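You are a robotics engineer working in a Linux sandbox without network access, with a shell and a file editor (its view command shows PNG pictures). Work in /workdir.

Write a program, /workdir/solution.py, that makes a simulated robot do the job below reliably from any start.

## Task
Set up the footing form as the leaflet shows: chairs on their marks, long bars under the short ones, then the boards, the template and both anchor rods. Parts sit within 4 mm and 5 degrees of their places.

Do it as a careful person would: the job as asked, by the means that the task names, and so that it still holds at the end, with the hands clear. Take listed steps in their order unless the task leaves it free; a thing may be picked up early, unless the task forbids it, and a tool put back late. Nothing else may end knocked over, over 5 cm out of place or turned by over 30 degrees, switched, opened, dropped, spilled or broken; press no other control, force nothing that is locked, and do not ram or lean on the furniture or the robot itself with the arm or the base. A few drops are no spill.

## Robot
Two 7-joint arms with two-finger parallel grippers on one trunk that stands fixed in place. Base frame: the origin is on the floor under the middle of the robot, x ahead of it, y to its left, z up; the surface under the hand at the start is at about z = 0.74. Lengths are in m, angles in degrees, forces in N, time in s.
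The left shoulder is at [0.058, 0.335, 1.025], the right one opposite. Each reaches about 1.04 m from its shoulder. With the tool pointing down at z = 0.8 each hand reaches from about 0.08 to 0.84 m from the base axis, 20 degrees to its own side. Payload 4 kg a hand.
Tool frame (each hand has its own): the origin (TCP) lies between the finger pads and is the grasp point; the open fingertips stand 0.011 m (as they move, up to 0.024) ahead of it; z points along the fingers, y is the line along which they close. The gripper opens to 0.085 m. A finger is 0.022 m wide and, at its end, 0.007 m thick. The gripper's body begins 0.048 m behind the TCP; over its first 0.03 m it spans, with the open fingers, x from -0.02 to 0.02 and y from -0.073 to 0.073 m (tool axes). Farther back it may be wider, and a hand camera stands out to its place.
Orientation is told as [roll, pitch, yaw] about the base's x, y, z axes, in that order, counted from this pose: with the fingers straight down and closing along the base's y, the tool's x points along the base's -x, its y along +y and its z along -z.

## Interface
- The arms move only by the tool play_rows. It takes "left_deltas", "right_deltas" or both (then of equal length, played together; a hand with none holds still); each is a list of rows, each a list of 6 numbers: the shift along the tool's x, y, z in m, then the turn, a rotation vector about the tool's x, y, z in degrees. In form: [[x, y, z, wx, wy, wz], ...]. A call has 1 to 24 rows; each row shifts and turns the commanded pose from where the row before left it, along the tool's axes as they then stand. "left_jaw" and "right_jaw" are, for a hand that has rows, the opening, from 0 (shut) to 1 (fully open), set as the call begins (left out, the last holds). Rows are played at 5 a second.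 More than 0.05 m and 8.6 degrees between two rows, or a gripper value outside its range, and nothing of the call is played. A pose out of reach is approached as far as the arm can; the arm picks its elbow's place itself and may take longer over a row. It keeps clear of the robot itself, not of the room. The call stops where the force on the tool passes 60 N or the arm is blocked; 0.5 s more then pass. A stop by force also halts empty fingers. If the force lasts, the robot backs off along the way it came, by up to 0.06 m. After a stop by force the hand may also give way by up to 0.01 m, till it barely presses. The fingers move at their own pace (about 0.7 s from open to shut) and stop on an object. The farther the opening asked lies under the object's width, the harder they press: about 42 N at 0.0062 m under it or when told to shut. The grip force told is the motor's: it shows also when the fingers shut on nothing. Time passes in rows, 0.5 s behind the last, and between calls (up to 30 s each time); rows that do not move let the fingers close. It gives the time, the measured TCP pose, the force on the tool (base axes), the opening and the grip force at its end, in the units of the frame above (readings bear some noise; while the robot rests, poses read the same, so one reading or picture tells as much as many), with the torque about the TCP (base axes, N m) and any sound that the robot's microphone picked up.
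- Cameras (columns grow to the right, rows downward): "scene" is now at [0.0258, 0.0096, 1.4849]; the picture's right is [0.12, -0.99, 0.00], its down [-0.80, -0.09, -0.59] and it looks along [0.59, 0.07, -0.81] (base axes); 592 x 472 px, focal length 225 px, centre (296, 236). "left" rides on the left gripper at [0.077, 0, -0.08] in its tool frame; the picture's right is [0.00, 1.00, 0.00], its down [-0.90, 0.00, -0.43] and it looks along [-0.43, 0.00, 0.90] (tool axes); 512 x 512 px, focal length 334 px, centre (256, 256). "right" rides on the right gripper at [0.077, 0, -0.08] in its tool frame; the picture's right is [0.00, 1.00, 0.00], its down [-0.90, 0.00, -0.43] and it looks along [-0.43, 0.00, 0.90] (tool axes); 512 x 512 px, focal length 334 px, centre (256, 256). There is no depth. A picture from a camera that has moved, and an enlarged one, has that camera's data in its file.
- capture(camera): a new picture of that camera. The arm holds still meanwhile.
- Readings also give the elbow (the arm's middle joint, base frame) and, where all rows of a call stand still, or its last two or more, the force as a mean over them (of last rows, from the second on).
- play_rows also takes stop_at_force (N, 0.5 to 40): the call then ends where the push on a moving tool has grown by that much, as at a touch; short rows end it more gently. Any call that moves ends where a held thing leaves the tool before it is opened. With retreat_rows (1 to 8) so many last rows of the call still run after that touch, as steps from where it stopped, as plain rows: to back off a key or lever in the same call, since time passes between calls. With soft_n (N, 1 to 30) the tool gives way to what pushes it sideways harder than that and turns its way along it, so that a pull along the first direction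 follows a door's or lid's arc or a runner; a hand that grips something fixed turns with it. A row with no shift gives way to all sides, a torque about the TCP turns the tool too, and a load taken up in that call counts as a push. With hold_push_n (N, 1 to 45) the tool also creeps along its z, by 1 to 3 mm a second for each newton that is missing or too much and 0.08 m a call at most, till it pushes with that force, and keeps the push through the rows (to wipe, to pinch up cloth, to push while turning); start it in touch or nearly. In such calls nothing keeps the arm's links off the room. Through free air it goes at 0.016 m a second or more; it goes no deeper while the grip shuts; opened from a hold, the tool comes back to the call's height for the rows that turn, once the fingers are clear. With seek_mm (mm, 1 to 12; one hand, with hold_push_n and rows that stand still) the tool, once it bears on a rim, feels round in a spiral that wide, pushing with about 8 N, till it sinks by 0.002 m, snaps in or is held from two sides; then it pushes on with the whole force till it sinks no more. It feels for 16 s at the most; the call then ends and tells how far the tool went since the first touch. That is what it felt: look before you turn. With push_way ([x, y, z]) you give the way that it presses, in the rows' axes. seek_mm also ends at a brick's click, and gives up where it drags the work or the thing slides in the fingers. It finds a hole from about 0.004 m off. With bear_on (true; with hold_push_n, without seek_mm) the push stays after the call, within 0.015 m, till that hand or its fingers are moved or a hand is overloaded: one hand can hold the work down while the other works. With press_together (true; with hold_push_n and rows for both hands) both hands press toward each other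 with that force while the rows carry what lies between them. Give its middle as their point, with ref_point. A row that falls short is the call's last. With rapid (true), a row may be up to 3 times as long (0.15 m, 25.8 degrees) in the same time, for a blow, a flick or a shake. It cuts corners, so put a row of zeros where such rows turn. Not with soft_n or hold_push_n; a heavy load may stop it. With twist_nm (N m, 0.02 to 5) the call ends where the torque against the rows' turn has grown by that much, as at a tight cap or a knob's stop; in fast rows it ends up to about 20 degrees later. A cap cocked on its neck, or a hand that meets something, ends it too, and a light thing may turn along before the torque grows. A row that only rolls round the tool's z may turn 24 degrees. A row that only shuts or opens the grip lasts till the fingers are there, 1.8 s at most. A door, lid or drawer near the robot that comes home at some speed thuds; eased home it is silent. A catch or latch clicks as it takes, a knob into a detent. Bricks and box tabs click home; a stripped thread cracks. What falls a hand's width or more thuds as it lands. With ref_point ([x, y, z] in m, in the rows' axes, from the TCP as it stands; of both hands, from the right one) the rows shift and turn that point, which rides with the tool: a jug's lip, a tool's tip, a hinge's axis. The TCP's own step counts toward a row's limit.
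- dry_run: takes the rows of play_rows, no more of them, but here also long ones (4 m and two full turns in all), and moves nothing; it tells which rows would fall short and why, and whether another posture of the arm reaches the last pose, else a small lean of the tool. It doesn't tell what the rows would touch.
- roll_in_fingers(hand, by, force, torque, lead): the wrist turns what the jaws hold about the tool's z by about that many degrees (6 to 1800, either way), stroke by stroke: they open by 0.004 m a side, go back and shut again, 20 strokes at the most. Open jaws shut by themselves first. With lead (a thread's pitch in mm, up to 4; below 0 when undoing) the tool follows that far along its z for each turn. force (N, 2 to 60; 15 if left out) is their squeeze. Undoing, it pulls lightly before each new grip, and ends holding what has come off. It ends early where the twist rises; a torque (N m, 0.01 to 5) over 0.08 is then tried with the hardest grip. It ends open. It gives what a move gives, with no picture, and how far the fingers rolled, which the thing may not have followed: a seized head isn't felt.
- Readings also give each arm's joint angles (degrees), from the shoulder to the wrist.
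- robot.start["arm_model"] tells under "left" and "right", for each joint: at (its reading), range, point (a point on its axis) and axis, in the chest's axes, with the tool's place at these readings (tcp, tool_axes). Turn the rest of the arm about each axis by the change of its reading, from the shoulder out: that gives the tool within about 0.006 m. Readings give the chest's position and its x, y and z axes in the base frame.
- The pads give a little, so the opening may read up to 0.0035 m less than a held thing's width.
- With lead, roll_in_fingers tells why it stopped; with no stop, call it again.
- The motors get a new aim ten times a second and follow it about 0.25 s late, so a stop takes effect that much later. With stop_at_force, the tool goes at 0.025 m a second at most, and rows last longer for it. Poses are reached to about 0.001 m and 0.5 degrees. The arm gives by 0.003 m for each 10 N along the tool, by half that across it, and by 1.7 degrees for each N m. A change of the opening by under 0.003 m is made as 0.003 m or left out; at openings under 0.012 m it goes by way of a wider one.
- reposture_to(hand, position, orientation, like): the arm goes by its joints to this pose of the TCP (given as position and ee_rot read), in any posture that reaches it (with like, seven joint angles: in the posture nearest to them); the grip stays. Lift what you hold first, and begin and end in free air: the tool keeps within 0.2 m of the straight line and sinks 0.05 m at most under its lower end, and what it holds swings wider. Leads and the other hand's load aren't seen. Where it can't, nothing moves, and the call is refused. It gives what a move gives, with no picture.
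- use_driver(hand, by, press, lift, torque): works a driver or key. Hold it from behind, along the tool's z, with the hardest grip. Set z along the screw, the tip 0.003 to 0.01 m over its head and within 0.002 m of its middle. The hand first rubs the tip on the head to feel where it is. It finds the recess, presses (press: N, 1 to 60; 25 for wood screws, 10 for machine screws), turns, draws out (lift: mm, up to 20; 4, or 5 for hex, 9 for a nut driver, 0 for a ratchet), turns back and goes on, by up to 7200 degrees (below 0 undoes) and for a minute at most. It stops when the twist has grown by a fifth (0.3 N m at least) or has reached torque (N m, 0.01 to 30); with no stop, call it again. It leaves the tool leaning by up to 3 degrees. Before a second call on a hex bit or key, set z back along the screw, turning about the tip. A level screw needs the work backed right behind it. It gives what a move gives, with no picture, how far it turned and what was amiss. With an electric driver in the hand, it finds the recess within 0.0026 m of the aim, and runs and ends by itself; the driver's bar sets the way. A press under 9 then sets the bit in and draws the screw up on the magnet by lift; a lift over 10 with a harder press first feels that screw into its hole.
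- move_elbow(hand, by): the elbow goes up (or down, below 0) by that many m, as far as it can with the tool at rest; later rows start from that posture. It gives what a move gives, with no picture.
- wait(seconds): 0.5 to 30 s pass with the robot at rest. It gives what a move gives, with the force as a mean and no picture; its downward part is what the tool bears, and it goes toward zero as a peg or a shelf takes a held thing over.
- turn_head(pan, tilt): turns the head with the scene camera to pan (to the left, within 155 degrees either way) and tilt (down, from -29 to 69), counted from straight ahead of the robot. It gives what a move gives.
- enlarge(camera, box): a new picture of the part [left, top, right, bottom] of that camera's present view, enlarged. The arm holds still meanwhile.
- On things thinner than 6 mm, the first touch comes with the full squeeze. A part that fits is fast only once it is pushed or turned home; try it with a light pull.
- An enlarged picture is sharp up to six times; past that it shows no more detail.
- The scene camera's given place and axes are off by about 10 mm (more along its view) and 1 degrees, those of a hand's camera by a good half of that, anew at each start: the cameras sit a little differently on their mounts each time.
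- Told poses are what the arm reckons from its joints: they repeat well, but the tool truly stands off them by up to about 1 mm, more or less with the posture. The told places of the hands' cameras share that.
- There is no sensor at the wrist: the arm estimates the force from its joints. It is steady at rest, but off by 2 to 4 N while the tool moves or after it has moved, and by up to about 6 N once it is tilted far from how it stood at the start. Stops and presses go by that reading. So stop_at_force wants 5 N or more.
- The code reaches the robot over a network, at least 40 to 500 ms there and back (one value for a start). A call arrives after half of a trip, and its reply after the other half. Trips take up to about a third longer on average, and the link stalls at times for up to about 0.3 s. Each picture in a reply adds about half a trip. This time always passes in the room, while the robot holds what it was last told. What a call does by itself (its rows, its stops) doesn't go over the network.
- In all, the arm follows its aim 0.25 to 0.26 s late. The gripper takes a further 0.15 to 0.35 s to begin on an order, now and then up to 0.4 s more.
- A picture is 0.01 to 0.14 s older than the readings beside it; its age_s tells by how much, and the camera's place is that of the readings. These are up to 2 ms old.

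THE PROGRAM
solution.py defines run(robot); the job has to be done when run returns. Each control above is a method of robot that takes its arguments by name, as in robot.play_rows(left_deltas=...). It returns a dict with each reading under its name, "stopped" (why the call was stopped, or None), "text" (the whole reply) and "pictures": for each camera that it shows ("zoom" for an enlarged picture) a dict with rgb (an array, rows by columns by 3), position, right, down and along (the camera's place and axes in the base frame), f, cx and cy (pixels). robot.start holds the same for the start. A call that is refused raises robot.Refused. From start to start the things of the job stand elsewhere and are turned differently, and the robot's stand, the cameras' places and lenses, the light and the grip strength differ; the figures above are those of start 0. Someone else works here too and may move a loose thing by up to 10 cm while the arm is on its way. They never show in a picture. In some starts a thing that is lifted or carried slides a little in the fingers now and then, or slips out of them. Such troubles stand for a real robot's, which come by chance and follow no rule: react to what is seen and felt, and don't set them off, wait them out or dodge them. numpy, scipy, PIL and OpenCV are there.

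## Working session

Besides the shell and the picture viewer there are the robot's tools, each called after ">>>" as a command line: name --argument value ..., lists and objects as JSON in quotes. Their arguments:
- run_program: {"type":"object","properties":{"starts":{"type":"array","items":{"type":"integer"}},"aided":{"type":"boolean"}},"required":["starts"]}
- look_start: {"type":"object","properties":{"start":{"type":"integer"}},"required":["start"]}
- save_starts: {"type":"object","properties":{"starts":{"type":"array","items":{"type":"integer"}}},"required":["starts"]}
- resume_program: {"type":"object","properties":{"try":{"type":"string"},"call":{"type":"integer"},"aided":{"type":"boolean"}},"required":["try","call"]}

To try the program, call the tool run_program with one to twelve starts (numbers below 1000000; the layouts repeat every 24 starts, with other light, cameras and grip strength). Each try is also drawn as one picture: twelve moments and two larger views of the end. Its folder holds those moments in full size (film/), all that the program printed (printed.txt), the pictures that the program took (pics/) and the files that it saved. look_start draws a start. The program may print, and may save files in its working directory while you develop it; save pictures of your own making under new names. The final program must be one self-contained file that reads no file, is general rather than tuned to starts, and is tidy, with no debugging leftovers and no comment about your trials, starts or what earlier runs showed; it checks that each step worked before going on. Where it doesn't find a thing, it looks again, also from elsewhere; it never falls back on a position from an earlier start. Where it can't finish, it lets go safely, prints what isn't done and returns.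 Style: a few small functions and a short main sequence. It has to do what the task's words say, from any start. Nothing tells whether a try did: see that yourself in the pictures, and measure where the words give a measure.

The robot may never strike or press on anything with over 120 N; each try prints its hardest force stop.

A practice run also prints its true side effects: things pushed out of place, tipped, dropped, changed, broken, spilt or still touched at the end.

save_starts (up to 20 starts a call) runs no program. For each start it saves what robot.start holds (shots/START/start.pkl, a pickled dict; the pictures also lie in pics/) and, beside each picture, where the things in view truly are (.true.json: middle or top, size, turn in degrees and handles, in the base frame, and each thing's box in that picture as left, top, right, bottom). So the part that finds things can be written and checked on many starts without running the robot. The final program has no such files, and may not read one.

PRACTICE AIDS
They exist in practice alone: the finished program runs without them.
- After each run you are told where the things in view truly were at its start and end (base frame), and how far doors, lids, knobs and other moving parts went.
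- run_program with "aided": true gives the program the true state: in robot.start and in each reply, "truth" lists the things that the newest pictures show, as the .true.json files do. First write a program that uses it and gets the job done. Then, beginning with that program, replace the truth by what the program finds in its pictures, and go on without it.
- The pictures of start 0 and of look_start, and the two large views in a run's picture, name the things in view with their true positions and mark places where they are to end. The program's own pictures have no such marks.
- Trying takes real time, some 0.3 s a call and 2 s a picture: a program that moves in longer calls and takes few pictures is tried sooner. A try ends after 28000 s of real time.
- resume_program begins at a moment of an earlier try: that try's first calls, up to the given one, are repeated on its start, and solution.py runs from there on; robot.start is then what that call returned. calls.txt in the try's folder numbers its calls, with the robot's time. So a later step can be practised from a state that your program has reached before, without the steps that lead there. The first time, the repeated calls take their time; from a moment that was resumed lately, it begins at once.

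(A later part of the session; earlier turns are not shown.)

```bash
cd /workdir; cat src/c_arm.py src/d_find.py
```

```text
# ---------------------------------------------------------------- arms

UPPER_ARM, FOREARM, WRIST, REACH, FULL_OPEN = 0.4208, 0.3143, 0.3095, 0.732, 0.085
CAMERA = frame((0.077, 0, -0.08), (0, -25.5 * DEG, 0)) @ flat(0, 0, 0, np.pi / 2)


class Setback(Exception):
    """A step that did not work and may be tried again."""


class Arm:
    """One arm. Its poses are the told ones, corrected by what its camera has seen."""

    def __init__(self, cell, name):
        self.cell, self.robot, self.name = cell, cell.robot, name
        self.side = 1 if name == "left" else -1
        self.shoulder = np.add(self.robot.start["chest position"], (0.058, 0.335 * self.side, 0))
        self.home = tool_pose((0.45, 0.6 * self.side, 1.04), 0.5 * self.side)
        self.offset, self.camera, self.tint = np.eye(4), CAMERA, 0.0
        self.aim, self.asked = self.told(), FULL_OPEN
        self.load = None  # the part in the fingers, in the tool's frame
        self.grasp = None  # the same, as it was taken or where it last slid to
        self.plan = None  # how it was taken

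    def read(self, what):
        return np.array(self.cell.reply[f"{self.name}_{what}"], float)

    def told(self):
        turn = Rotation.from_euler("xyz", self.read("ee_rot"), degrees=True).as_rotvec()
        return frame(self.read("position"), turn) @ np.diag([-1., 1, -1, 1])

    @property
    def pose(self):
        return self.offset @ self.told()

    @property
    def opening(self):
        return min(round(float(self.read("opening")), 3), FULL_OPEN)

    @property
    def squeezing(self):
        return self.read("opening") > self.asked + 0.0015

    @property
    def holding(self):
        """Whether the fingers have stopped at the width of the part."""
        width = self.plan.grip.width
        return (self.asked + width) / 2 < self.read("opening") < width + 0.003

    @property
    def carried(self):
        return self.load.moved(self.pose @ self.load.pose)

    @property
    def wound(self):
        """Whether the joints have drifted far from the plain posture with the elbow up."""
        joints = self.read("joint angles")
        return min(joints[[1, 5]]) < 0 or abs(joints[[2, 4]]).max() > 75

    def span(self, tools):
        """From the shoulder to the wrist."""
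        return tools[..., :3, 3] - WRIST * tools[..., :3, 2] - self.shoulder

    def twist(self, tools):
        """About how far the last joint stands from the middle of its range."""
        span = self.span(tools)
        return wrap(heading_and_lean(tools)[0] - np.arctan2(span[..., 1], span[..., 0]))

    def strain(self, tools):
        """How awkward each pose is with the elbow up; infinite out of reach."""
        length, along = norm(self.span(tools), axis=-1), unit(self.span(tools))
        cosine = np.clip((FOREARM ** 2 + length ** 2 - UPPER_ARM ** 2) / (2 * FOREARM * length), -1, 1)[..., None]
        forearm = cosine * along - np.sqrt(1 - cosine ** 2) * unit((0, 0, 1) - along[..., 2:] * along)
        bend = np.arccos(np.clip((forearm * tools[..., :3, 2]).sum(-1), -1, 1)) / DEG
        stoop = np.arccos(np.clip((self.span(tools) - FOREARM * forearm)[..., 2] / UPPER_ARM, -1, 1)) / DEG
        twist = abs(self.twist(tools)) / DEG
        strain = (np.maximum(abs(length - 0.52) - 0.14, 0) / 0.04) ** 2 + (twist / 100) ** 4 \
            + (np.maximum(abs(bend - 55) - 35, 0) / 15) ** 2 + (np.maximum(22 - stoop, 0) / 10) ** 2
        return np.where((length > 0.28) & (length < REACH) & (bend < 112) & (twist < 140), strain, np.inf)

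    def drawn_in(self, tool):
        """The pose, moved toward the shoulder on its level if it is out of reach."""
        span = self.span(tool)
        excess = norm(span[:2]) - np.sqrt(max(REACH ** 2 - span[2] ** 2, 0.01))
        return frame(np.r_[-max(excess, 0) * unit(span[:2]), 0]) @ tool

    def between(self, a, b, step=0.045, turn=7.5 * DEG):
        """Poses on the straight way from a to b that keep the last joint inside its range."""
        (heading, lean), (goal_heading, goal_lean) = heading_and_lean(a), heading_and_lean(b)
        swing = wrap(goal_heading - heading)
        swing += 2 * np.pi * round((self.twist(b) - self.twist(a) - swing) / (2 * np.pi))
        count = max(norm(b[:3, 3] - a[:3, 3]) / step, (abs(swing) + norm(goal_lean - lean)) / turn, 1)
        return [tool_pose(a[:3, 3] + t * (b[:3, 3] - a[:3, 3]), heading + t * swing, lean + t * (goal_lean - lean))
                for t in np.linspace(0, 1, int(np.ceil(count - 0.02)) + 1)[1:]]

    def rows(self, goals, **sizes):
        """The told poses on the way through the goals, and the rows that lead there."""
        poses = [self.aim]
        for goal in goals:
            poses += self.between(poses[-1], inv(self.offset) @ goal, **sizes)
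        steps = [inv(a) @ b for a, b in zip(poses, poses[1:])]
        return poses[1:], [np.r_[step[:3, 3], turn_of(step) / DEG].tolist() for step in steps]

    def play(self, rows, aim, **options):
        """Tells whether the rows led to the aim. Rows add up on the commanded pose, so that is kept track of."""
        reply = self.cell.reply = self.robot.play_rows(**{f"{self.name}_deltas": rows}, **options)
        distance, angle = gap(aim, self.told())
        if reply["stopped"] or "out of reach" in reply["text"]:
            self.aim = self.told()
        else:
            self.aim = aim if options else part_way(aim, self.told(), 0.3 if distance < 0.003 else 1)
        return not reply["stopped"] and distance < 0.008 and angle < 4 * DEG

    def move(self, *goals, step=0.045, **options):
        """Goes through the goals; tells whether it got there."""
        poses, rows = self.rows(goals, step=step)
        return all(self.play(rows[i:i + 24], poses[i:i + 24][-1], **options) for i in range(0, len(rows), 24))

    def set_jaws(self, opening):
        self.asked = float(np.clip(opening, 0, FULL_OPEN))
        self.play([[0.0] * 6] * 2, self.aim, **{f"{self.name}_jaw": self.asked / FULL_OPEN})

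    def can_follow(self, goals):
        rows = self.rows(goals, step=0.5, turn=45 * DEG)[1]
        return "fall short" not in self.robot.dry_run(**{f"{self.name}_deltas": rows[:24]})["text"]

    def reposture(self, tool):
        """Goes by the joints to the pose, with the elbow up and the wrist unwound."""
        told = inv(self.offset) @ tool
        angles = Rotation.from_matrix(told[:3, :3] @ np.diag([-1, 1, -1])).as_euler("xyz", degrees=True)
        bearing = np.arctan2(*self.span(told)[1::-1])
        like = [-self.side * bearing / DEG, 25, 0, 85, 0, 60, -self.side * self.twist(told) / DEG]
        self.cell.reply = self.robot.reposture_to(hand=self.name, position=told[:3, 3].tolist(),
                                                  orientation=angles.tolist(), like=[float(a) for a in like])
        self.aim = self.told()

    def solids(self):
        """The gripper and the links, as they stand."""
        things = [Thing("hand", self.pose, gripper_shape(self.opening))]
        joints = [self.shoulder, self.read("elbow"), self.shoulder + self.span(self.pose)]
        for a, b in zip(joints, joints[1:]):
            link = Shape()
            link.cylinder(-0.05, norm(b - a) + 0.05, 0.06)
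            axis = np.cross((1, 0, 0), b - a)
            things.append(Thing("link", frame(a, unit(axis) * np.arctan2(norm(axis), (b - a)[0])), link))
        return things

    def viewpoint(self, target, distance, twist, lean, aside):
        """The tool pose from which the camera looks at the target from that far."""
        bearing = np.arctan2(*(target - self.shoulder)[1::-1])
        tool = tool_pose((0, 0, 0), bearing + twist, lean * np.array([np.cos(bearing + aside), np.sin(bearing + aside)]))
        return frame(target - apply(tool @ CAMERA, (0, 0, distance))) @ tool


@lru_cache(None)
def hand_points(*openings):
    """Points on the gripper at these openings, and the room that each wants on top of the least."""
    points = np.unique(np.vstack([gripper_shape(opening).skin for opening in openings]), axis=0)
    return points, np.interp(-points[:, 2], (0.015, 0.05, 0.1, 0.3), (0, 0.003, 0.006, 0.02))


def clearance(points, margins, things, limit):
    """The least room between the points, less their margins, and the things, up to the limit."""
    margins = np.broadcast_to(margins, len(points))
    extents = np.reshape([thing.extent for thing in things], (-1, 2, 3))
    low = points[:, 2] - margins - limit < extents[:, 1, 2].max(initial=0)
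    columns, margins = points[low].T.copy(), margins[low]
    box = (columns - margins).min(1, initial=np.inf) - limit, (columns + margins).max(1, initial=-np.inf) + limit
    for i in np.nonzero(((extents[:, 0] < box[1]) & (extents[:, 1] > box[0])).all(1))[0]:
        reach = limit + margins
        near = ((columns + reach > extents[i, 0, :, None]) & (columns - reach < extents[i, 1, :, None])).all(0)
        if near.any() and limit >= 0:
            limit = min(limit, (things[i].distance(columns.T[near], reach[near].max()) - margins[near]).min() + 1e-9)
    return limit


# ---------------------------------------------------------------- finding things

WORKSPACE = (0.34, 1.06, -0.9, 0.9)
GRID = 0.002


def area_around(point, half):
    return point[0] - half, point[0] + half, point[1] - half, point[1] + half


def level_grid(area, z, step):
    x, y = np.meshgrid(np.arange(area[0], area[1], step), np.arange(area[2], area[3], step))
    return np.stack([x, y, np.full_like(x, z)], -1)


def bench_colours(view):
    """Log colours of the picture where the bench top would be."""
    points = level_grid((0.45, 0.95, -0.65, 0.7), TABLE, 0.008).reshape(-1, 3)
    points = points[view.sees(points)]
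    return np.log(lookup(view.rgb, view.project(points)[None])[0] + 4) if len(points) else np.full((1, 3), 5.0)


def bench_tint(views):
    """The colour cast of a camera, from the greyest part of what it sees."""
    colours = np.vstack([bench_colours(view) for view in views])
    tints = colours - colours.mean(1, keepdims=True)
    tint = np.zeros(3)
    for _ in range(3):
        away = norm(tints - tint, axis=1)
        tint = np.median(tints[away <= np.percentile(away, 40)], 0)
    return tint


def cue(view, name):
    """How well each pixel fits a material, from 0 to 1."""
    if not view.cues:
        colours = np.log(cv2.GaussianBlur(np.float32(view.rgb), (0, 0), 0.8) + 4) - view.tint
        bench = bench_colours(view) - view.tint
        greyness = bench.std(1)
        light = colours.mean(2) - np.median(bench[greyness <= max(np.percentile(greyness, 15), 0.03)])
        red, yellow = colours[..., 0] - colours[..., 1], colours[..., 1] - colours[..., 2]
        blue = -red - yellow
        blue_around = (cv2.medianBlur(np.uint8(128 + 250 * blue * (abs(blue) < 0.08)), 51) - 127.5) / 250
        cues = {
            "orange": ramp(red, 0.28, 0.42) * ramp(yellow, 0.12, 0.22) * ramp(colours[..., 0], 3.9, 4.3),
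            "yellow": ramp(yellow - abs(red), 0.2, 0.35),
            "rust": ramp(red, 0.07, 0.15) * ramp(-red, -0.55, -0.42) * ramp(red - yellow, -0.02, 0.05),
            "pale": ramp(light, 0.08, 0.24) * ramp(-yellow, -0.5, -0.35),
            "steel": ramp(blue - blue_around, 0.015, 0.06),
        }
        cues["orange"] = np.maximum(cues["orange"], view.glare)
        cues["dark rust"] = cues["rust"] * ramp(-light, 0.1, 0.35)
        cues["wood"] = np.maximum(cues["pale"], ramp(yellow, 0.16, 0.24) * ramp(light, -0.4, -0.1))
        cues["timber"] = np.maximum(cues["pale"], ramp(yellow - red, -0.1, -0.05) * ramp(yellow, 0.13, 0.18))
        rust_light = cv2.blur(cues["rust"] * light, (61, 61)) / (cv2.blur(cues["rust"], (61, 61)) + 0.01)
        cues["darker rust"] = cv2.morphologyEx(cues["rust"] * ramp(rust_light - light, 0.03, 0.2), cv2.MORPH_CLOSE,
                                               cv2.getStructuringElement(cv2.MORPH_ELLIPSE, (9, 9)))
        cues["paper"] = cues["pale"] * ramp(blue, -0.03, 0.02)
        cues["bench"] = ramp(-np.hypot(red, yellow), -0.1, -0.06) * ramp(light, -0.9, -0.6)
        view.cues = {key: np.uint8(255 * value + 0.5) for key, value in cues.items()}
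    return view.cues[name] / np.float32(255)


def plan_view(views, material, points, others=()):
    """How well the views agree that the points of a level grid are of that material."""
    image, seen = np.zeros((2, *points.shape[:2]), np.float32)
    for view in views:
        pixels = view.project(points)
        free = lookup(view.free(others, points[0, 0, 2] + 0.002), pixels)
        image += free * lookup(cue(view, material), pixels)
        seen += free
    return image / np.maximum(seen, 1)


def find_bench(views):
    """The area of the bench top, as far back as the arms reach."""
    points = level_grid(WORKSPACE, TABLE, 0.004)
    grey = cv2.morphologyEx(np.uint8(plan_view(views, "bench", points) > 0.5), cv2.MORPH_OPEN, np.ones((5, 5)))
    rows = np.nonzero(grey.mean(1) > 0.4)[0]
    if len(rows) < 50:
        raise Setback("the bench top does not show")
    columns = np.nonzero(grey[rows].mean(0) > 0.4)[0]
    return points[0, columns[0], 0], WORKSPACE[1], points[rows[0], 0, 1], points[rows[-1], 0, 1]


class Pattern:
    """How a thing at rest looks from above: patches of one material at one height over its support.

    The patches are (x, y) ranges about the thing's place; rest is its pose in that place.
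    None of the material shows in a rim around the patches, nor in the hollow between them.
    """

    def __init__(self, material, height, patches, least, step=3, rim=0.009, hollow=(0, 0), rest=np.eye(4)):
        self.material, self.height, self.patches = material, height, patches
        self.least, self.step, self.rim, self.hollow, self.rest = least, step, rim, hollow, rest

    def kernel(self, yaw, side):
        """The patches less their rim: all of it, or on one side alone."""
        half = int((max(np.hypot(max(map(abs, x)), max(map(abs, y))) for x, y in self.patches) + self.rim) / GRID) + 2
        mask = np.zeros((2 * half + 1,) * 2, np.uint8)
        for x, y in self.patches:
            corners = apply(flat(0, 0, 0, yaw), [(x[i], y[j], 0) for i, j in ((0, 0), (0, 1), (1, 1), (1, 0))])
            cv2.fillConvexPoly(mask, np.int32((corners[:, :2] / GRID + half) * 16), 1, shift=4)
        away = cv2.distanceTransform(1 - mask, cv2.DIST_L2, 3) * GRID
        local = apply(flat(0, 0, 0, -yaw), level_grid((-half, half + 1) * 2, 0, 1) * GRID)
        rim = (away > 0.003) & (away < self.rim) & (side * local[..., 1] >= 0)
        rim = rim * np.where(abs(local[..., 0]) > max(max(x) for x, _ in self.patches), 4, 1)
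        hollow = (abs(local[..., :2]) < self.hollow).all(2)
        return np.float32(mask / mask.sum() - rim / max(rim.sum(), 1) - hollow / max(hollow.sum(), 1))

    def places(self, views, others, area, support, most=12):
        """The best matches in a plan view made of all the views, as level poses on the support."""
        points = level_grid(area, support + self.height, GRID)
< truncated lines 292-362 >
...he casting board, or a bar in the bar rest."""
    support = TABLE
    for other in others:
        x, y, _ = abs(apply(inv(other.pose), thing.middle))
        support += GROOVE * (other.kind == "bar rest" and thing.kind.endswith("bar") and x < 0.07 and y < 0.05)
        support += PLATE * (other.kind == "casting board" and other.spans(thing.middle))
    level = thing.moved(flat(0, 0, support, heading_of(thing)) @ rests(thing)[-1])
    return level.moved(frame((thing.middle - level.middle) * (1, 1, 0)) @ level.pose)


def best_views(thing, views, others):
    core = apply(thing.pose, thing.shape.core)
    worths = {view: view.sees(core, others).mean() * view.focal / norm(view.eye - thing.at) for view in views}
    return sorted((view for view in views if worths[view] > 0), key=worths.get)[-4:]


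def settle(thing, views, others, base=None):
    """A thing at rest, fitted to the few views that show it best; one in the form is measured against the base."""
    best = best_views(thing, views, others)
    if not best:
        return thing.moved(thing.pose)
    if base:
        return refine(thing, best, others, SEATED, [base], frame(thing.middle), (0.004, 0.0015))
    if thing.fallen and len(best) > 1:
        return loosely_fitted(thing, best, others)
    sigma, pivot = LEANING.get(thing.kind), flat(*thing.middle, heading_of(thing))
    if sigma is None or len(best) == 1:
        return refine(thing, best, others, RESTING, pivot=pivot)
    free = refine(thing, best, others, sigma, pivot=pivot)
    level = lying_flat(free, others)
    rise = free.middle[2] - level.middle[2]
    if rise > 0.004:
        return free
    level = refine(level, best, others, RESTING, pivot=frame(level.middle))
    return free if rise > -0.001 and free.share > level.share + 0.08 else level


def cover(kind, poses, views, others, body=None):
    """For each pose, how much of the thing's body falls on its material in the views."""
    body = SHAPES[kind].core if body is None else body
    points = np.stack([apply(pose, body) for pose in poses])
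    total, count = np.zeros(len(poses)), 1e-9
    for view in views:
        clear = view.sees(points[len(poses) // 2], others)
        if clear.any():
            total += lookup(cue(view, PATTERNS[kind].material), view.project(points[:, clear])).sum(1)
            count += clear.sum()
    return total / count


def guesses(kind, place, views, others):
    """The poses that a thing may have at a place; for a chair, the one near it that covers the most orange."""
    if kind != "chair":
        return [place @ flat(0, 0, 0, turn) @ PATTERNS[kind].rest for turn in (0, np.pi)[:1 + (kind == "rod")]]
    for reach, yaws in ((0.016, np.arange(0, 90, 10) * DEG), (0.004, np.linspace(-9, 9, 5) * DEG)):
        steps = np.linspace(-reach, reach, 7)
        tries = [place @ flat(x, y, 0, yaw) for x, y, yaw in product(steps, steps, yaws)]
        place = tries[cover(kind, tries, views, others).argmax()]
    return [place]


def clashes(thing, others, share=0.15):
    """Whether the thing takes up the same room as one of the others; it may rest on the casting board."""
    return any(np.mean(one.distance(apply(two.pose, two.shape.core), 0.002) < least) > share
               for other in others for one, two in ((thing, other), (other, thing))
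               for least in [-0.002 if other.kind == "casting board" else 0.001])


def credible(thing, views, others):
    share, covered = {"orange": (0.6, 0.7), "yellow": (0.6, 0.6), "dark rust": (0.6, 0.6), "steel": (0.72, 0.15),
                      "pale": (0.63, 0)}[PATTERNS[thing.kind].material]
    return thing.share > share and thing.count > 90 and cover(thing.kind, [thing.pose], views, others)[0] >= covered


def merit(thing, views, others):
    """Ranks rival fits. A bar that goes on beyond one of its ends is another bar."""
    beyond = np.outer(thing.shape.bounds[1, 0] + np.array([0.008, 0.016, 0.024]), (1, 0, 0))
    overhang = max(cover(thing.kind, [thing.pose], views, others, sign * beyond)[0] for sign in (-1, 1))
    return (thing.share - 0.4 - 0.25 * overhang * ("bar" in thing.kind)) * thing.count ** 0.3


def best_near(thing, views, others):
    """A long thing also fits fairly well when shifted along itself or onto a shadow, so its place is searched for."""
    best, step = settle(thing, views, others), np.ptp(thing.shape.bounds[:, 0]) / 20
    jumps = [flat(count * step, 0, 0) for count in (-1, 1, -2, 2, -3, 3, -4, 4)]
    for jump in jumps + [flat(0, y, 0, y / step / 10) for y in both(0.005)]:
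        if 0.4 < best.share < 0.8 and thing.kind in ("short board", "long board", "template", "rod"):
            fit = settle(thing.moved(best.pose @ jump), views, others)
            best = fit if fit.share > best.share + 0.03 else best
    return best


def evidence(view, kind, others, bench, base):
    """How each pixel speaks for (1) or against (-1) an unknown thing of that kind; 0 where it cannot tell."""
    material, level = PATTERNS[kind].material, TABLE + PLATE + 0.002
    on_bench, on_plate = (2 * cue(view, name) - 1 for name in TUMBLED_CUES.get(material, [material] * 2))
    values = np.where(view.free([base], TABLE), on_bench, on_plate)
    alike = [other for other in others if other.kind not in PARTS or PATTERNS[other.kind].material == material]
    values = np.where(view.free(others, level), values, np.maximum(values, 0) * view.free(alike, level))
    rays = np.dstack([*(np.indices(values.shape)[::-1] - view.centre[:, None, None]), np.full(values.shape, view.focal)])
    rays = rays @ view.pose[:3, :3].T
    ground = view.eye[:2] + rays[..., :2] * (TABLE - view.eye[2]) / np.minimum(rays[..., 2:], -1)
    return np.float32(values * ((ground > bench[::2]) & (ground < np.add(bench[1::2], (0.1, 0)))).all(2))


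def climb(kind, seeds, images, base):
    """The thing in the pose whose outline takes in the most evidence, out of many tried through the seed points."""
    chance, count = np.random.default_rng(0), 2000
    bounds, boxes = SHAPES[kind].bounds, np.array(SHAPES[kind].boxes)
    middle, size, volumes = bounds.mean(0), bounds[1] - bounds[0], np.ptp(boxes, axis=1).prod(1)
    body = chance.uniform(*chance.choice(boxes, 1000, p=volumes / volumes.sum()).transpose(1, 0, 2)) - middle
    turns = Rotation.from_euler("xyz", chance.uniform(-1, 1, (count, 3)) * (np.pi, 0.3, np.pi))
    places = chance.choice(seeds, count) - turns.apply(chance.choice(body, count))
    for step, kept in zip(np.geomspace(0.012, 0.001, 24), np.geomspace(200, 4, 24).astype(int)):
        axes = turns.inv().as_matrix()
        points = body[:np.clip(10000 // kept, 60, len(body))] @ axes + places[:, None]
        scores = -200 * np.maximum(TABLE + PLATE * base.spans(points) - 0.001 - points[..., 2], 0).max(1)
        for view, image in images:
            outline = 1 if kind == "chair" else abs(axes @ unit(view.eye - places)[..., None])[..., 0] @ (size.min() / size)
            scores += outline * lookup(image, view.project(points)).mean(1)
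        scores = scores.reshape(count, -1)
        best = (np.arange(count) * scores.shape[1] + scores.argmax(1))[np.argsort(-scores.max(1))[:kept]].repeat(8)
        steps = chance.normal(0, step, (2, len(best), 3)) * (np.arange(len(best)) % 8 > 0)[:, None]
        steps *= chance.integers(0, 2, steps.shape)
        places, count = places[best] + turns[best].apply(steps[0]), kept
        turns = turns[best] * Rotation.from_rotvec(2 * steps[1] / np.sqrt(size @ size - size ** 2))
    return Thing(kind, frame(places[0], turns[0].as_rotvec()) @ frame(-middle))


def upright(thing):
    """A round thing, or a template, has the same look in poses of which this is the plainest."""
    rolls = np.arange(0, 360, 1 if thing.kind in ROUND else 180 if thing.kind == "template" else 360)
    middle = frame(thing.shape.bounds.mean(0))
    thing.pose = max((thing.pose @ middle @ frame(turn=(roll * DEG, 0, 0)) @ inv(middle) for roll in rolls),
                     key=lambda pose: pose[2, 2])
    return thing


def tumbled(kind, count, views, others, bench, base):
    """Fits of things that may lie any way up, where their material is unaccounted for; the best come first."""
    images = [(view, evidence(view, kind, others, bench, base)) for view in views]
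    grid = np.vstack([level_grid(bench, TABLE + z, 0.004) for z in (0.006, 0.018, 0.03, 0.045, 0.06, 0.08, 0.1, 0.12)])
    values = np.array([lookup(image, view.project(grid)) for view, image in images])
    scores = values.sum(0) / ((values != 0).sum(0) + 1.5)
    seeds, fits = grid[scores > max(0.45 * scores.max(), 0.05)], []
    seeds = seeds[np.min([other.distance(seeds, 0.003) for other in others], 0) > 0.002]
    for _ in range(7 + count):
        if len(seeds) < 8 or sum(fit.share > 0.82 and fit.count > 150 for fit in fits) >= count:
            break
        guess = climb(kind, seeds, [pair for pair in images if pair[0].shows(pair[0].project(seeds)).any()], base)
        seeds, middle = seeds[guess.distance(seeds, 0.03) > 0.02], frame(guess.shape.bounds.mean(0))
        flips = [guess.moved(guess.pose @ middle @ frame(turn=(0, flip, 0)) @ inv(middle)) for flip in (0, np.pi)]
        fit = max((loosely_fitted(upright(flip), views, others) for flip in flips), key=lambda fit: fit.share)
        fits += [fit] * (not clashes(fit, others))
    return sorted(fits, key=lambda fit: -merit(fit, views, others))


def loosely_fitted(thing, views, others):
    """The thing fitted to the views that show it best, free in all six ways."""
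    best, sizes = best_views(thing, views, others), np.ptp(thing.shape.bounds, axis=0)
    turns = 0.01 / np.sqrt(sizes @ sizes - sizes ** 2) * (0.001 if thing.kind in ROUND else 1, 1, 1)
    pivot = thing.pose @ frame(thing.shape.bounds.mean(0))
    return refine(thing, best, others, (0.008, 0.005, 0.005, *turns), (), pivot, (0.008, 0.004, 0.002)) if best else thing


def detect(wanted, views, others, bench, fits=()):
    """The likeliest things that stand or lie on the bench or are among the fits, as many as the list of kinds names."""
    found, area = list(fits), np.add(bench, (-0.02, 0, -0.02, 0.02))
    for kind in sorted(set(wanted)):
        for support in (TABLE, TABLE + GROOVE)[:1 + (kind in ("long bar", "short bar"))]:
            for place in PATTERNS[kind].places(views, others, area, support):
                near = [view for view in views if view.shows(view.project(place[:3, 3]), -60)]
                things = [Thing(kind, pose) for pose in guesses(kind, place, near, others)]
                found += [best_near(thing, near, others) for thing in things if not clashes(thing, others, 0.35)]
    kept = []
    for thing in sorted(found, key=lambda fit: -merit(fit, views, others)):
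        known = [*kept, *others]
        if sum(other.kind == thing.kind for other in kept) < wanted.count(thing.kind) and not clashes(thing, known):
            thing = best_near(thing, views, known)
            kept += [thing] * int(credible(thing, views, known))
    return kept


def detect_in_form(kind, pose, views, others, base):
    """The part that sits in that pose or is caught over it at one end or both, in a list that is empty without it."""
    length = np.ptp(SHAPES[kind].bounds[:, 0])
    caught = [raised(pose, height * (1 - abs(end) / 2)) @ frame(turn=(0, end * height / (0.8 * length), 0))
              for height, end in product((0.015, NOTCH_DEPTH), (-1, 0, 1)) if height < length / 5]
    views = best_views(Thing(kind, pose), views, others)
    fits = [refine(guess, views, others, UNSEATED, [base], frame(guess.middle), (0.008, 0.004, 0.0015))
            for guess in (Thing(kind, start) for start in [pose, *caught]) if views]
    return sorted((fit for fit in fits if credible(fit, views, others)), key=lambda fit: -fit.share)[:1]


def find_leaflet(view):
    """From the lower edge of the largest sheet of paper at the back of the bench."""
    points = level_grid((0.8, 1.2, -0.5, 0.6), TABLE, 0.004)
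    pixels = view.project(points)
    paper = np.uint8(lookup(cue(view, "paper"), pixels) * view.shows(pixels) > 0.5)
    count, labels, stats, _ = cv2.connectedComponentsWithStats(cv2.morphologyEx(paper, cv2.MORPH_OPEN, np.ones((3, 3))))
    if count < 2 or stats[1:, 4].max() < 800:
        return []
    sheet = labels == 1 + stats[1:, 4].argmax()
    rows = np.nonzero(sheet.any(1))[0]
    edge = points[rows, sheet[rows].argmax(1), :2]
    slope = np.median((edge[20:, 0] - edge[:-20, 0]) / (edge[20:, 1] - edge[:-20, 1]))
    offset = np.median(edge[:, 0] - slope * edge[:, 1])
    span = edge[abs(edge[:, 0] - slope * edge[:, 1] - offset) < 0.008, 1]
    middle = (span.min() + span.max()) / 2
    return [Thing("leaflet", flat(offset + slope * middle, middle, TABLE, -np.arctan(slope)))]


# ---------------------------------------------------------------- calibration

def sight_casting_board(view, area):
    """The casting board as one view shows it, free in all six ways, in a list that is empty without it."""
    for place in PATTERNS["casting board"].places([view], [], area, TABLE, most=4):
        board = Thing("casting board", raised(place, PLATE))
        board = refine(board, [view], [], (0.01, 0.01, 0.02, 0.03, 0.03, 0.03), widths=(0.018, 0.01, 0.005, 0.002))
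        if board.share > 0.6 and board.count > 200:
            return [board]
    return []


def sight_fingertips(pictures):
    """Where the camera sits on the hand, judged by the open fingertips alone, and that sighting."""
    view = View({**pictures[0], "rgb": np.max([picture["rgb"] for picture in pictures], 0)}, CAMERA)
    tips = refine(Thing("fingertips", np.eye(4)), [view], [], [0.008] * 3 + [1e-4] * 3,
                  widths=(0.013, 0.006, 0.003, 0.001))
    view.pose = inv(tips.pose) @ CAMERA
    return view, tips.moved(np.eye(4))


def solve_mount(sightings, fingertips):
    """How a hand camera sits on its hand, and where that arm has the casting board.

    Each sighting is a view, taken to be from the fingertips' mount, and the thing as it showed there.
    """
    first = sightings[0][1]
    level = flat(*first.at[:2], TABLE + PLATE, yaw_of(first.pose))
    sigma = np.array([0.01] * 3 + [0.02] * 3 + [0.03, 0.03, 0.001, 0.003, 0.003, 0.03])

    def misses(values):
        parts = [values / sigma]
        for view, thing in [*sightings, fingertips]:
            points = thing.shape.edges[::len(thing.shape.edges) // 12, :3]
            modelled = np.eye(4)
            if thing.kind == "casting board":
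                modelled = level @ nudge(values[6:]) @ flat(0, 0, 0, np.pi * (thing.pose[:3, 0] @ level[:3, 0] < 0))
            pixels = view.pixels(apply(inv(view.pose @ nudge(values)) @ modelled, points))
            parts.append((pixels - view.project(apply(thing.pose, points))).ravel() / 1.5)
        return np.concatenate(parts)

    values = least_squares(misses, np.zeros(12), x_scale=sigma, loss="soft_l1").x
    return fingertips[0].pose @ nudge(values), level @ nudge(values[6:])
```

```bash
cd /workdir; sed -n 110,192p src/d_find.py; cat src/e_cell.py
```

```text
        hollow = (abs(local[..., :2]) < self.hollow).all(2)
        return np.float32(mask / mask.sum() - rim / max(rim.sum(), 1) - hollow / max(hollow.sum(), 1))

    def places(self, views, others, area, support, most=12):
        """The best matches in a plan view made of all the views, as level poses on the support."""
        points = level_grid(area, support + self.height, GRID)
        image = plan_view(views, self.material, points, others)
        rows, columns = np.nonzero(image > 0.4)
        if len(rows) < 20:
            return []
        crop = np.s_[max(rows.min() - 20, 0):rows.max() + 20, max(columns.min() - 20, 0):columns.max() + 20]
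        image, points = image[crop], points[crop]
        best, yaws = np.zeros_like(image), np.zeros_like(image)
        for yaw in np.arange(0, 180, self.step) * DEG:
            score = np.min([cv2.filter2D(image, -1, self.kernel(yaw, side), borderType=cv2.BORDER_CONSTANT)
                            for side in (both(1) if self.material == "steel" else [0])], 0)
            yaws[score > best] = yaw
            best = np.maximum(best, score)
        found = []
        while len(found) < most and best.max() > self.least:
            at = np.unravel_index(best.argmax(), best.shape)
            found.append(flat(*points[at][:2], support, yaws[at]))
            local = abs(apply(inv(found[-1]), points))
            best[(local[..., 0] < max(1.8 * self.patches[0][0][1], 0.025)) & (local[..., 1] < 0.02)] = 0
        return found


ROD_LYING = frame((0.022, 0, WASHER), (0, -np.arcsin((WASHER - 0.006) / (ROD_BELOW - 0.002)), 0))
CHAIR_LYING = frame((-0.025, 0, 0.02), (0, 96.5 * DEG, 0))
BOARD_LYING = frame((0, HIGH / 2, THICK / 2), (np.pi / 2, 0, 0))
BAR_LYING = frame((0, 0, BAR / 2))
CLEATS = [((sign * 0.147, sign * 0.166), both(0.07)) for sign in (1, -1)] + \
         [(both(0.08), (sign * 0.1215, sign * 0.1405)) for sign in (1, -1)]
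BEAMS = [(both(0.085), (sign * 0.048, sign * 0.067)) for sign in (1, -1)] + \
        [((sign * 0.069, sign * 0.083), both(0.048)) for sign in (1, -1)]


def strip(length, width):
    return [(both(length / 2), both(width / 2))]


PATTERNS = {
    "casting board": Pattern("wood", PLATE + 0.012, CLEATS, 0.2, 2, 0.012, (0.135, 0.11)),
    "rod block": Pattern("pale", 0.04, strip(0.13, 0.058), 0.5, 5),
    "bar rest": Pattern("pale", 0.018, BEAMS, 0.25),
    "short board": Pattern("pale", HIGH, strip(0.28, 0.017), 0.35, 2),
    "long board": Pattern("pale", HIGH, strip(0.33, 0.017), 0.35, 2),
    "template": Pattern("yellow", THICK, strip(0.316, 0.036), 0.3),
    "long bar": Pattern("dark rust", 0.008, strip(0.21, 0.01), 0.35, rest=BAR_LYING),
    "short bar": Pattern("dark rust", 0.008, strip(0.16, 0.01), 0.35, rest=BAR_LYING),
    "rod": Pattern("steel", 0.013, strip(0.113, 0.01), 0.15, 5, rest=ROD_LYING),
    "chair": Pattern("orange", 0.022, strip(0.03, 0.03), 0.33, 180, 0.035),
}
FALLEN = {"short board": BOARD_LYING, "long board": BOARD_LYING, "chair": CHAIR_LYING}
TUMBLED_CUES = {"pale": ("timber", "timber"), "dark rust": ("dark rust", "darker rust")}
RESTING = (0.008, 0.008, 1e-4, 1e-4, 1e-4, 0.08)
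SEATED = (0.0015, 0.0015, 1e-4, 1e-3, 1e-3, 0.02)
UNSEATED = (0.005, 0.005, 0.004, 0.04, 0.04, 0.06)
LEANING = {
    "long bar": (0.008, 0.008, 0.003, 1e-4, 0.02, 0.06), "short bar": (0.008, 0.008, 0.003, 1e-4, 0.03, 0.06),
    "rod": (0.008, 0.006, 0.002, 1e-4, 0.06, 0.08), "chair": (0.005, 0.005, 0.001, 0.01, 0.01, 0.15),
    "template": (0.008, 0.008, 0.003, 0.03, 0.02, 0.06),
}


def rests(thing):
    """The pose in which the thing is to stand and, if it has fallen over, the one in which it lies."""
    standing = PATTERNS[thing.kind].rest
    return [standing, FALLEN[thing.kind]] if thing.fallen and thing.kind in FALLEN else [standing]


def heading_of(thing):
    return yaw_of(thing.pose @ inv(rests(thing)[-1]))


def lying_flat(thing, others=()):
    """The thing if it lay flat where it is: on the bench, on the casting board, or a bar in the bar rest."""
    support = TABLE
    for other in others:
        x, y, _ = abs(apply(inv(other.pose), thing.middle))
        support += GROOVE * (other.kind == "bar rest" and thing.kind.endswith("bar") and x < 0.07 and y < 0.05)
        support += PLATE * (other.kind == "casting board" and other.spans(thing.middle))
    level = thing.moved(flat(0, 0, support, heading_of(thing)) @ rests(thing)[-1])


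# ---------------------------------------------------------------- the cell

PARTS = {"long board": 2, "short board": 2, "template": 1, "chair": 4, "long bar": 2, "short bar": 2, "rod": 2}
HOLDERS = ("rod block", "bar rest")
SEARCH_ORDER = (["long board", "short board"], ["template"], ["chair"], ["long bar", "short bar"], ["rod"])
TILES = ((-0.76, -0.2), (-0.3, 0.3), (0.2, 0.84))
CALIBRATION_VIEWS = ((0.33, 0, 28, 0), (0.3, 95, 22, -10), (0.26, 40, 38, 25), (0.28, -45, 35, -25), (0.32, -100, 22, 10))
CLOSE_VIEWS = ((0, 10, 0), (70, 35, 70), (-70, 35, -70))
SKYLINE = TABLE + HIGH + PIN
SURVEY_SPOTS = ((0.55, 0.52), (0.8, 0.52), (0.82, 0.36), (0.85, 0.2), (0.58, 0.24))


class Cell:
    """The robot, its cameras, and what is known to stand on the bench."""

    def __init__(self, robot):
        self.robot, self.reply = robot, robot.start
        self.arms = [Arm(self, "right"), Arm(self, "left")]
        self.head, self.tint, self.wide = np.eye(4), 0.0, None
        self.base, self.fixtures, self.parts, self.slots, self.bench = None, [], [], [], WORKSPACE
        self.setbacks, self.failed = 0, Counter()

    def things(self, but=None):
        return [thing for thing in [*self.fixtures, *self.parts] if thing is not but]

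    def placed(self):
        return [slot.part for slot in self.slots if slot.part]

    def loose(self):
        return [part for part in self.parts if part not in self.placed()]

    def on_bench(self, points):
        """Which points lie well inside the bench's edges."""
        return ((points[..., :2] > np.add(self.bench[::2], 0.03)) & (points[..., :2] < np.add(self.bench[1::2], -0.03))).all(-1)

    def blockers(self):
        return [solid for arm in self.arms for solid in arm.solids()]

    def hand_picture(self, arm):
        return self.robot.capture(camera=arm.name)["pictures"][arm.name]

    def hand_view(self, arm):
        return View(self.hand_picture(arm), arm.pose @ arm.camera, self.blockers(), arm.tint)

    def scene_view(self, points):
        """An enlarged picture that holds the points."""
        pixels, size = self.wide.project(points), np.array(self.wide.rgb.shape[1::-1])
        middle, half = (pixels.min(0) + pixels.max(0)) / 2, np.maximum(np.ptp(pixels, axis=0) / 2, size / 12)
        box = np.clip([middle - half, middle + half], 0, size).ravel()
        picture = self.robot.enlarge(camera="scene", box=[int(side) for side in box])["pictures"]["zoom"]
        return View(picture, self.head @ told_pose(picture), self.blockers(), self.tint)

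    def tiles(self):
        return [self.scene_view(list(product((0.4, 1.0), span, (TABLE, TABLE + 0.06)))) for span in TILES]

    def room(self, arm, tool, floor=TABLE):
        """How far the hand and its load would be from everything."""
        points, margins = hand_points(arm.opening)
        if arm.load:
            carried = apply(arm.load.pose, arm.load.shape.skin)
            points, margins = np.vstack([points, carried]), np.r_[margins, np.zeros(len(carried))]
        points = apply(tool, points)
        return min(clearance(points, margins, self.things(), 0.04), (points[:, 2] - margins).min() - floor)

    def travel(self, arm, goal):
        """Takes the hand up, over everything that could stand on the bench, and down to the goal."""
        if goal is not arm.home:
            self.make_way(arm)
        start = arm.pose
        floor = SKYLINE if norm((start - goal)[:2, 3]) > 0.04 else TABLE
        for level in max(start[2, 3], goal[2, 3]) + np.arange(0, 0.3, 0.02):
            ends = [raised(pose, level - pose[2, 3]) for pose in (start, goal)]
            way = [arm.drawn_in(pose) for pose in [ends[0], *arm.between(*ends)]]
            if all(self.room(arm, pose, floor) > 0.02 for pose in way):
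                break
        else:
            raise Setback("there is no free way")
        for leg in (way[:1], way[1:], [goal]):
            distance, angle = gap(arm.pose, leg[-1])
            if (distance > 0.001 or angle > DEG / 2) and not arm.move(*leg):
                raise Setback(f"the {arm.name} arm did not get there")

    def make_way(self, arm):
        self.park(next(other for other in self.arms if other is not arm))

    def park(self, arm):
        try:
            if gap(arm.pose, arm.home)[0] > 0.02:
                self.travel(arm, arm.home)
        except Setback:
            arm.move(arm.drawn_in(raised(arm.pose, max(1.04 - arm.pose[2, 3], 0))))
        if arm.wound or gap(arm.pose, arm.home)[0] > 0.02:
            arm.reposture(arm.home)

    def go_look(self, arm, target, distance=0.32, twist=0, lean=25, aside=0):
        """Brings the camera over the target, leaning as suits the arm; tells whether it can."""
        views = [(arm.viewpoint(np.array(target), distance, twist * DEG, (lean + more) * DEG, aside * DEG), more)
                 for more in range(-15, 40, 5)]
        for tool, _ in sorted(views, key=lambda view: arm.strain(view[0]) + abs(view[1]) / 12):
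            if arm.strain(tool) < 4.5 and self.room(arm, tool, SKYLINE) > 0.02:
                self.travel(arm, tool)
                return True
        return False

    def calibrate_hand(self, arm, around):
        """Measures the camera's mount; gives the casting board's pose by that arm's readings."""
        shots = [(self.hand_picture(arm), arm.pose, self.blockers())
                 for view in CALIBRATION_VIEWS if self.go_look(arm, around, *view)]
        fingertips = sight_fingertips([shot[0] for shot in shots])
        views = [View(picture, tool @ fingertips[0].pose, blockers) for picture, tool, blockers in shots]
        arm.tint, sightings = bench_tint(views), []
        for view in views:
            view.tint = arm.tint
            sightings += [(view, board) for board in sight_casting_board(view, area_around(around, 0.24))]
        if len(sightings) < 2:
            raise Setback(f"the {arm.name} camera does not show the casting board")
        arm.camera, pose = solve_mount(sightings, fingertips)
        return pose

    def calibrate(self):
        """Sets all three cameras right by the casting board."""
        self.reply = self.robot.turn_head(pan=(0, 15, -15)[self.setbacks % 3], tilt=50)
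        for arm in self.arms:
            arm.reposture(arm.home)
        picture = self.robot.capture(camera="scene")["pictures"]["scene"]
        self.head, self.wide = np.eye(4), View(picture, told_pose(picture))
        tiles = self.tiles()
        self.tint = bench_tint(tiles)
        for view in tiles:
            view.tint = self.tint
        seen = [board for view in (tiles[1], tiles[0], tiles[2]) for board in sight_casting_board(view, WORKSPACE)]
        if not seen:
            raise Setback("the casting board is not in view")
        seen, self.fixtures = seen[0].pose, find_leaflet(tiles[1])
        poses = [self.calibrate_hand(arm, (*seen[:2, 3], TABLE + PLATE)) for arm in self.arms]
        pose = flat(*(poses[0] + poses[1])[:2, 3] / 2, TABLE + PLATE, yaw_of(poses[0]))
        for arm, own in zip(self.arms, poses):
            arm.offset = frame(pose[:3, 3] - own[:3, 3]) @ arm.offset
            arm.shoulder += pose[:3, 3] - own[:3, 3]
        self.head = pose @ flat(0, 0, 0, np.pi * (pose[:3, 0] @ seen[:3, 0] < 0)) @ inv(seen)
        self.base = Thing("casting board", pose)

    def overview(self):
        """Pictures of the whole bench from the head and from both hands, from other sides each time."""
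        views, twist = [], (0, 50, -50, 25, -25)[self.setbacks % 5]
        for arm in self.arms[::-1]:
            spots = [(x, arm.side * y) for x, y in SURVEY_SPOTS] + [self.base.at[:2] + (0.17, 0)] * (arm.side < 0)
            spots += [self.base.at[:2]] * bool(self.setbacks)
            views += [self.hand_view(arm) for spot in spots if self.go_look(arm, (*spot, TABLE), twist=twist)]
            self.park(arm)
        return self.tiles() + views

    def close_views(self, thing):
        """Pictures of it from three sides."""
        arm = min(self.arms, key=lambda arm: norm(arm.shoulder - thing.middle))
        distance = max(0.27, 1.1 * np.ptp(thing.shape.bounds[:, 0]))
        views = [self.hand_view(arm) for view in CLOSE_VIEWS if self.go_look(arm, thing.middle, distance, *view)]
        self.park(arm)
        return views

    def track_down(self, kind, views):
        """Fits of missing parts that may have tumbled. The views gain close ones of the likeliest places."""
        def fits():
            return tumbled(kind, self.missing(kind), views, self.things(), self.bench, self.base)
        for fit in fits()[:self.missing(kind)]:
            views += self.close_views(fit)
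        return fits()

    def check_base(self, views):
        fit = settle(self.base, views, self.things(but=self.base))
        if fit.count > 200 and (not fit.confirmed or gap(fit.pose, self.base.pose)[0] > 0.006):
            raise Setback("the casting board is not where it was")

    def recheck_things(self, views):
        """Keeps the things that are still where they were."""
        placed = self.placed()
        for thing in [thing for thing in self.things() if thing.kind in PATTERNS and thing is not self.base]:
            fit = settle(thing, views, self.things(but=thing), self.base if thing in placed else None)
            if fit.confirmed and (thing in placed or credible(fit, views, self.things(but=thing))):
                thing.adopt(fit)
            elif fit.refuted or thing not in placed:
                self.forget(thing)

    def take_stock(self, views):
        """Brings what is known up to date with an overview."""
        self.bench = find_bench(views[:3])
        self.fixtures = [self.base, *find_leaflet(views[1]), *[thing for thing in self.fixtures if thing.kind in HOLDERS]]
        self.recheck_things(views)
        for kind in HOLDERS:
            if all(fixture.kind != kind for fixture in self.fixtures):
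                self.fixtures += detect([kind], views, self.things(), self.bench)
        for kinds in SEARCH_ORDER:
            fits = [fit for kind in kinds if self.setbacks and self.missing(kind) for fit in self.track_down(kind, views)]
            wanted = [kind for kind in kinds for _ in range(self.missing(kind))]
            self.parts += detect(wanted, views, self.things(), self.bench, fits)
        for slot in self.slots:
            if self.missing(slot.kind) and not clashes(Thing(slot.kind, slot.pose), self.parts, 0.4):
                self.parts += detect_in_form(slot.kind, slot.pose, views, self.things(), self.base)
            slot.part = next((part for part in self.parts if slot.holds(part)), None)

    def forget(self, thing):
        self.parts = [part for part in self.parts if part is not thing]
        self.fixtures = [fixture for fixture in self.fixtures if fixture is not thing]
        for slot in self.slots:
            slot.part = None if slot.part is thing else slot.part

    def missing(self, kind):
        return PARTS[kind] - sum(part.kind == kind for part in self.parts)
```

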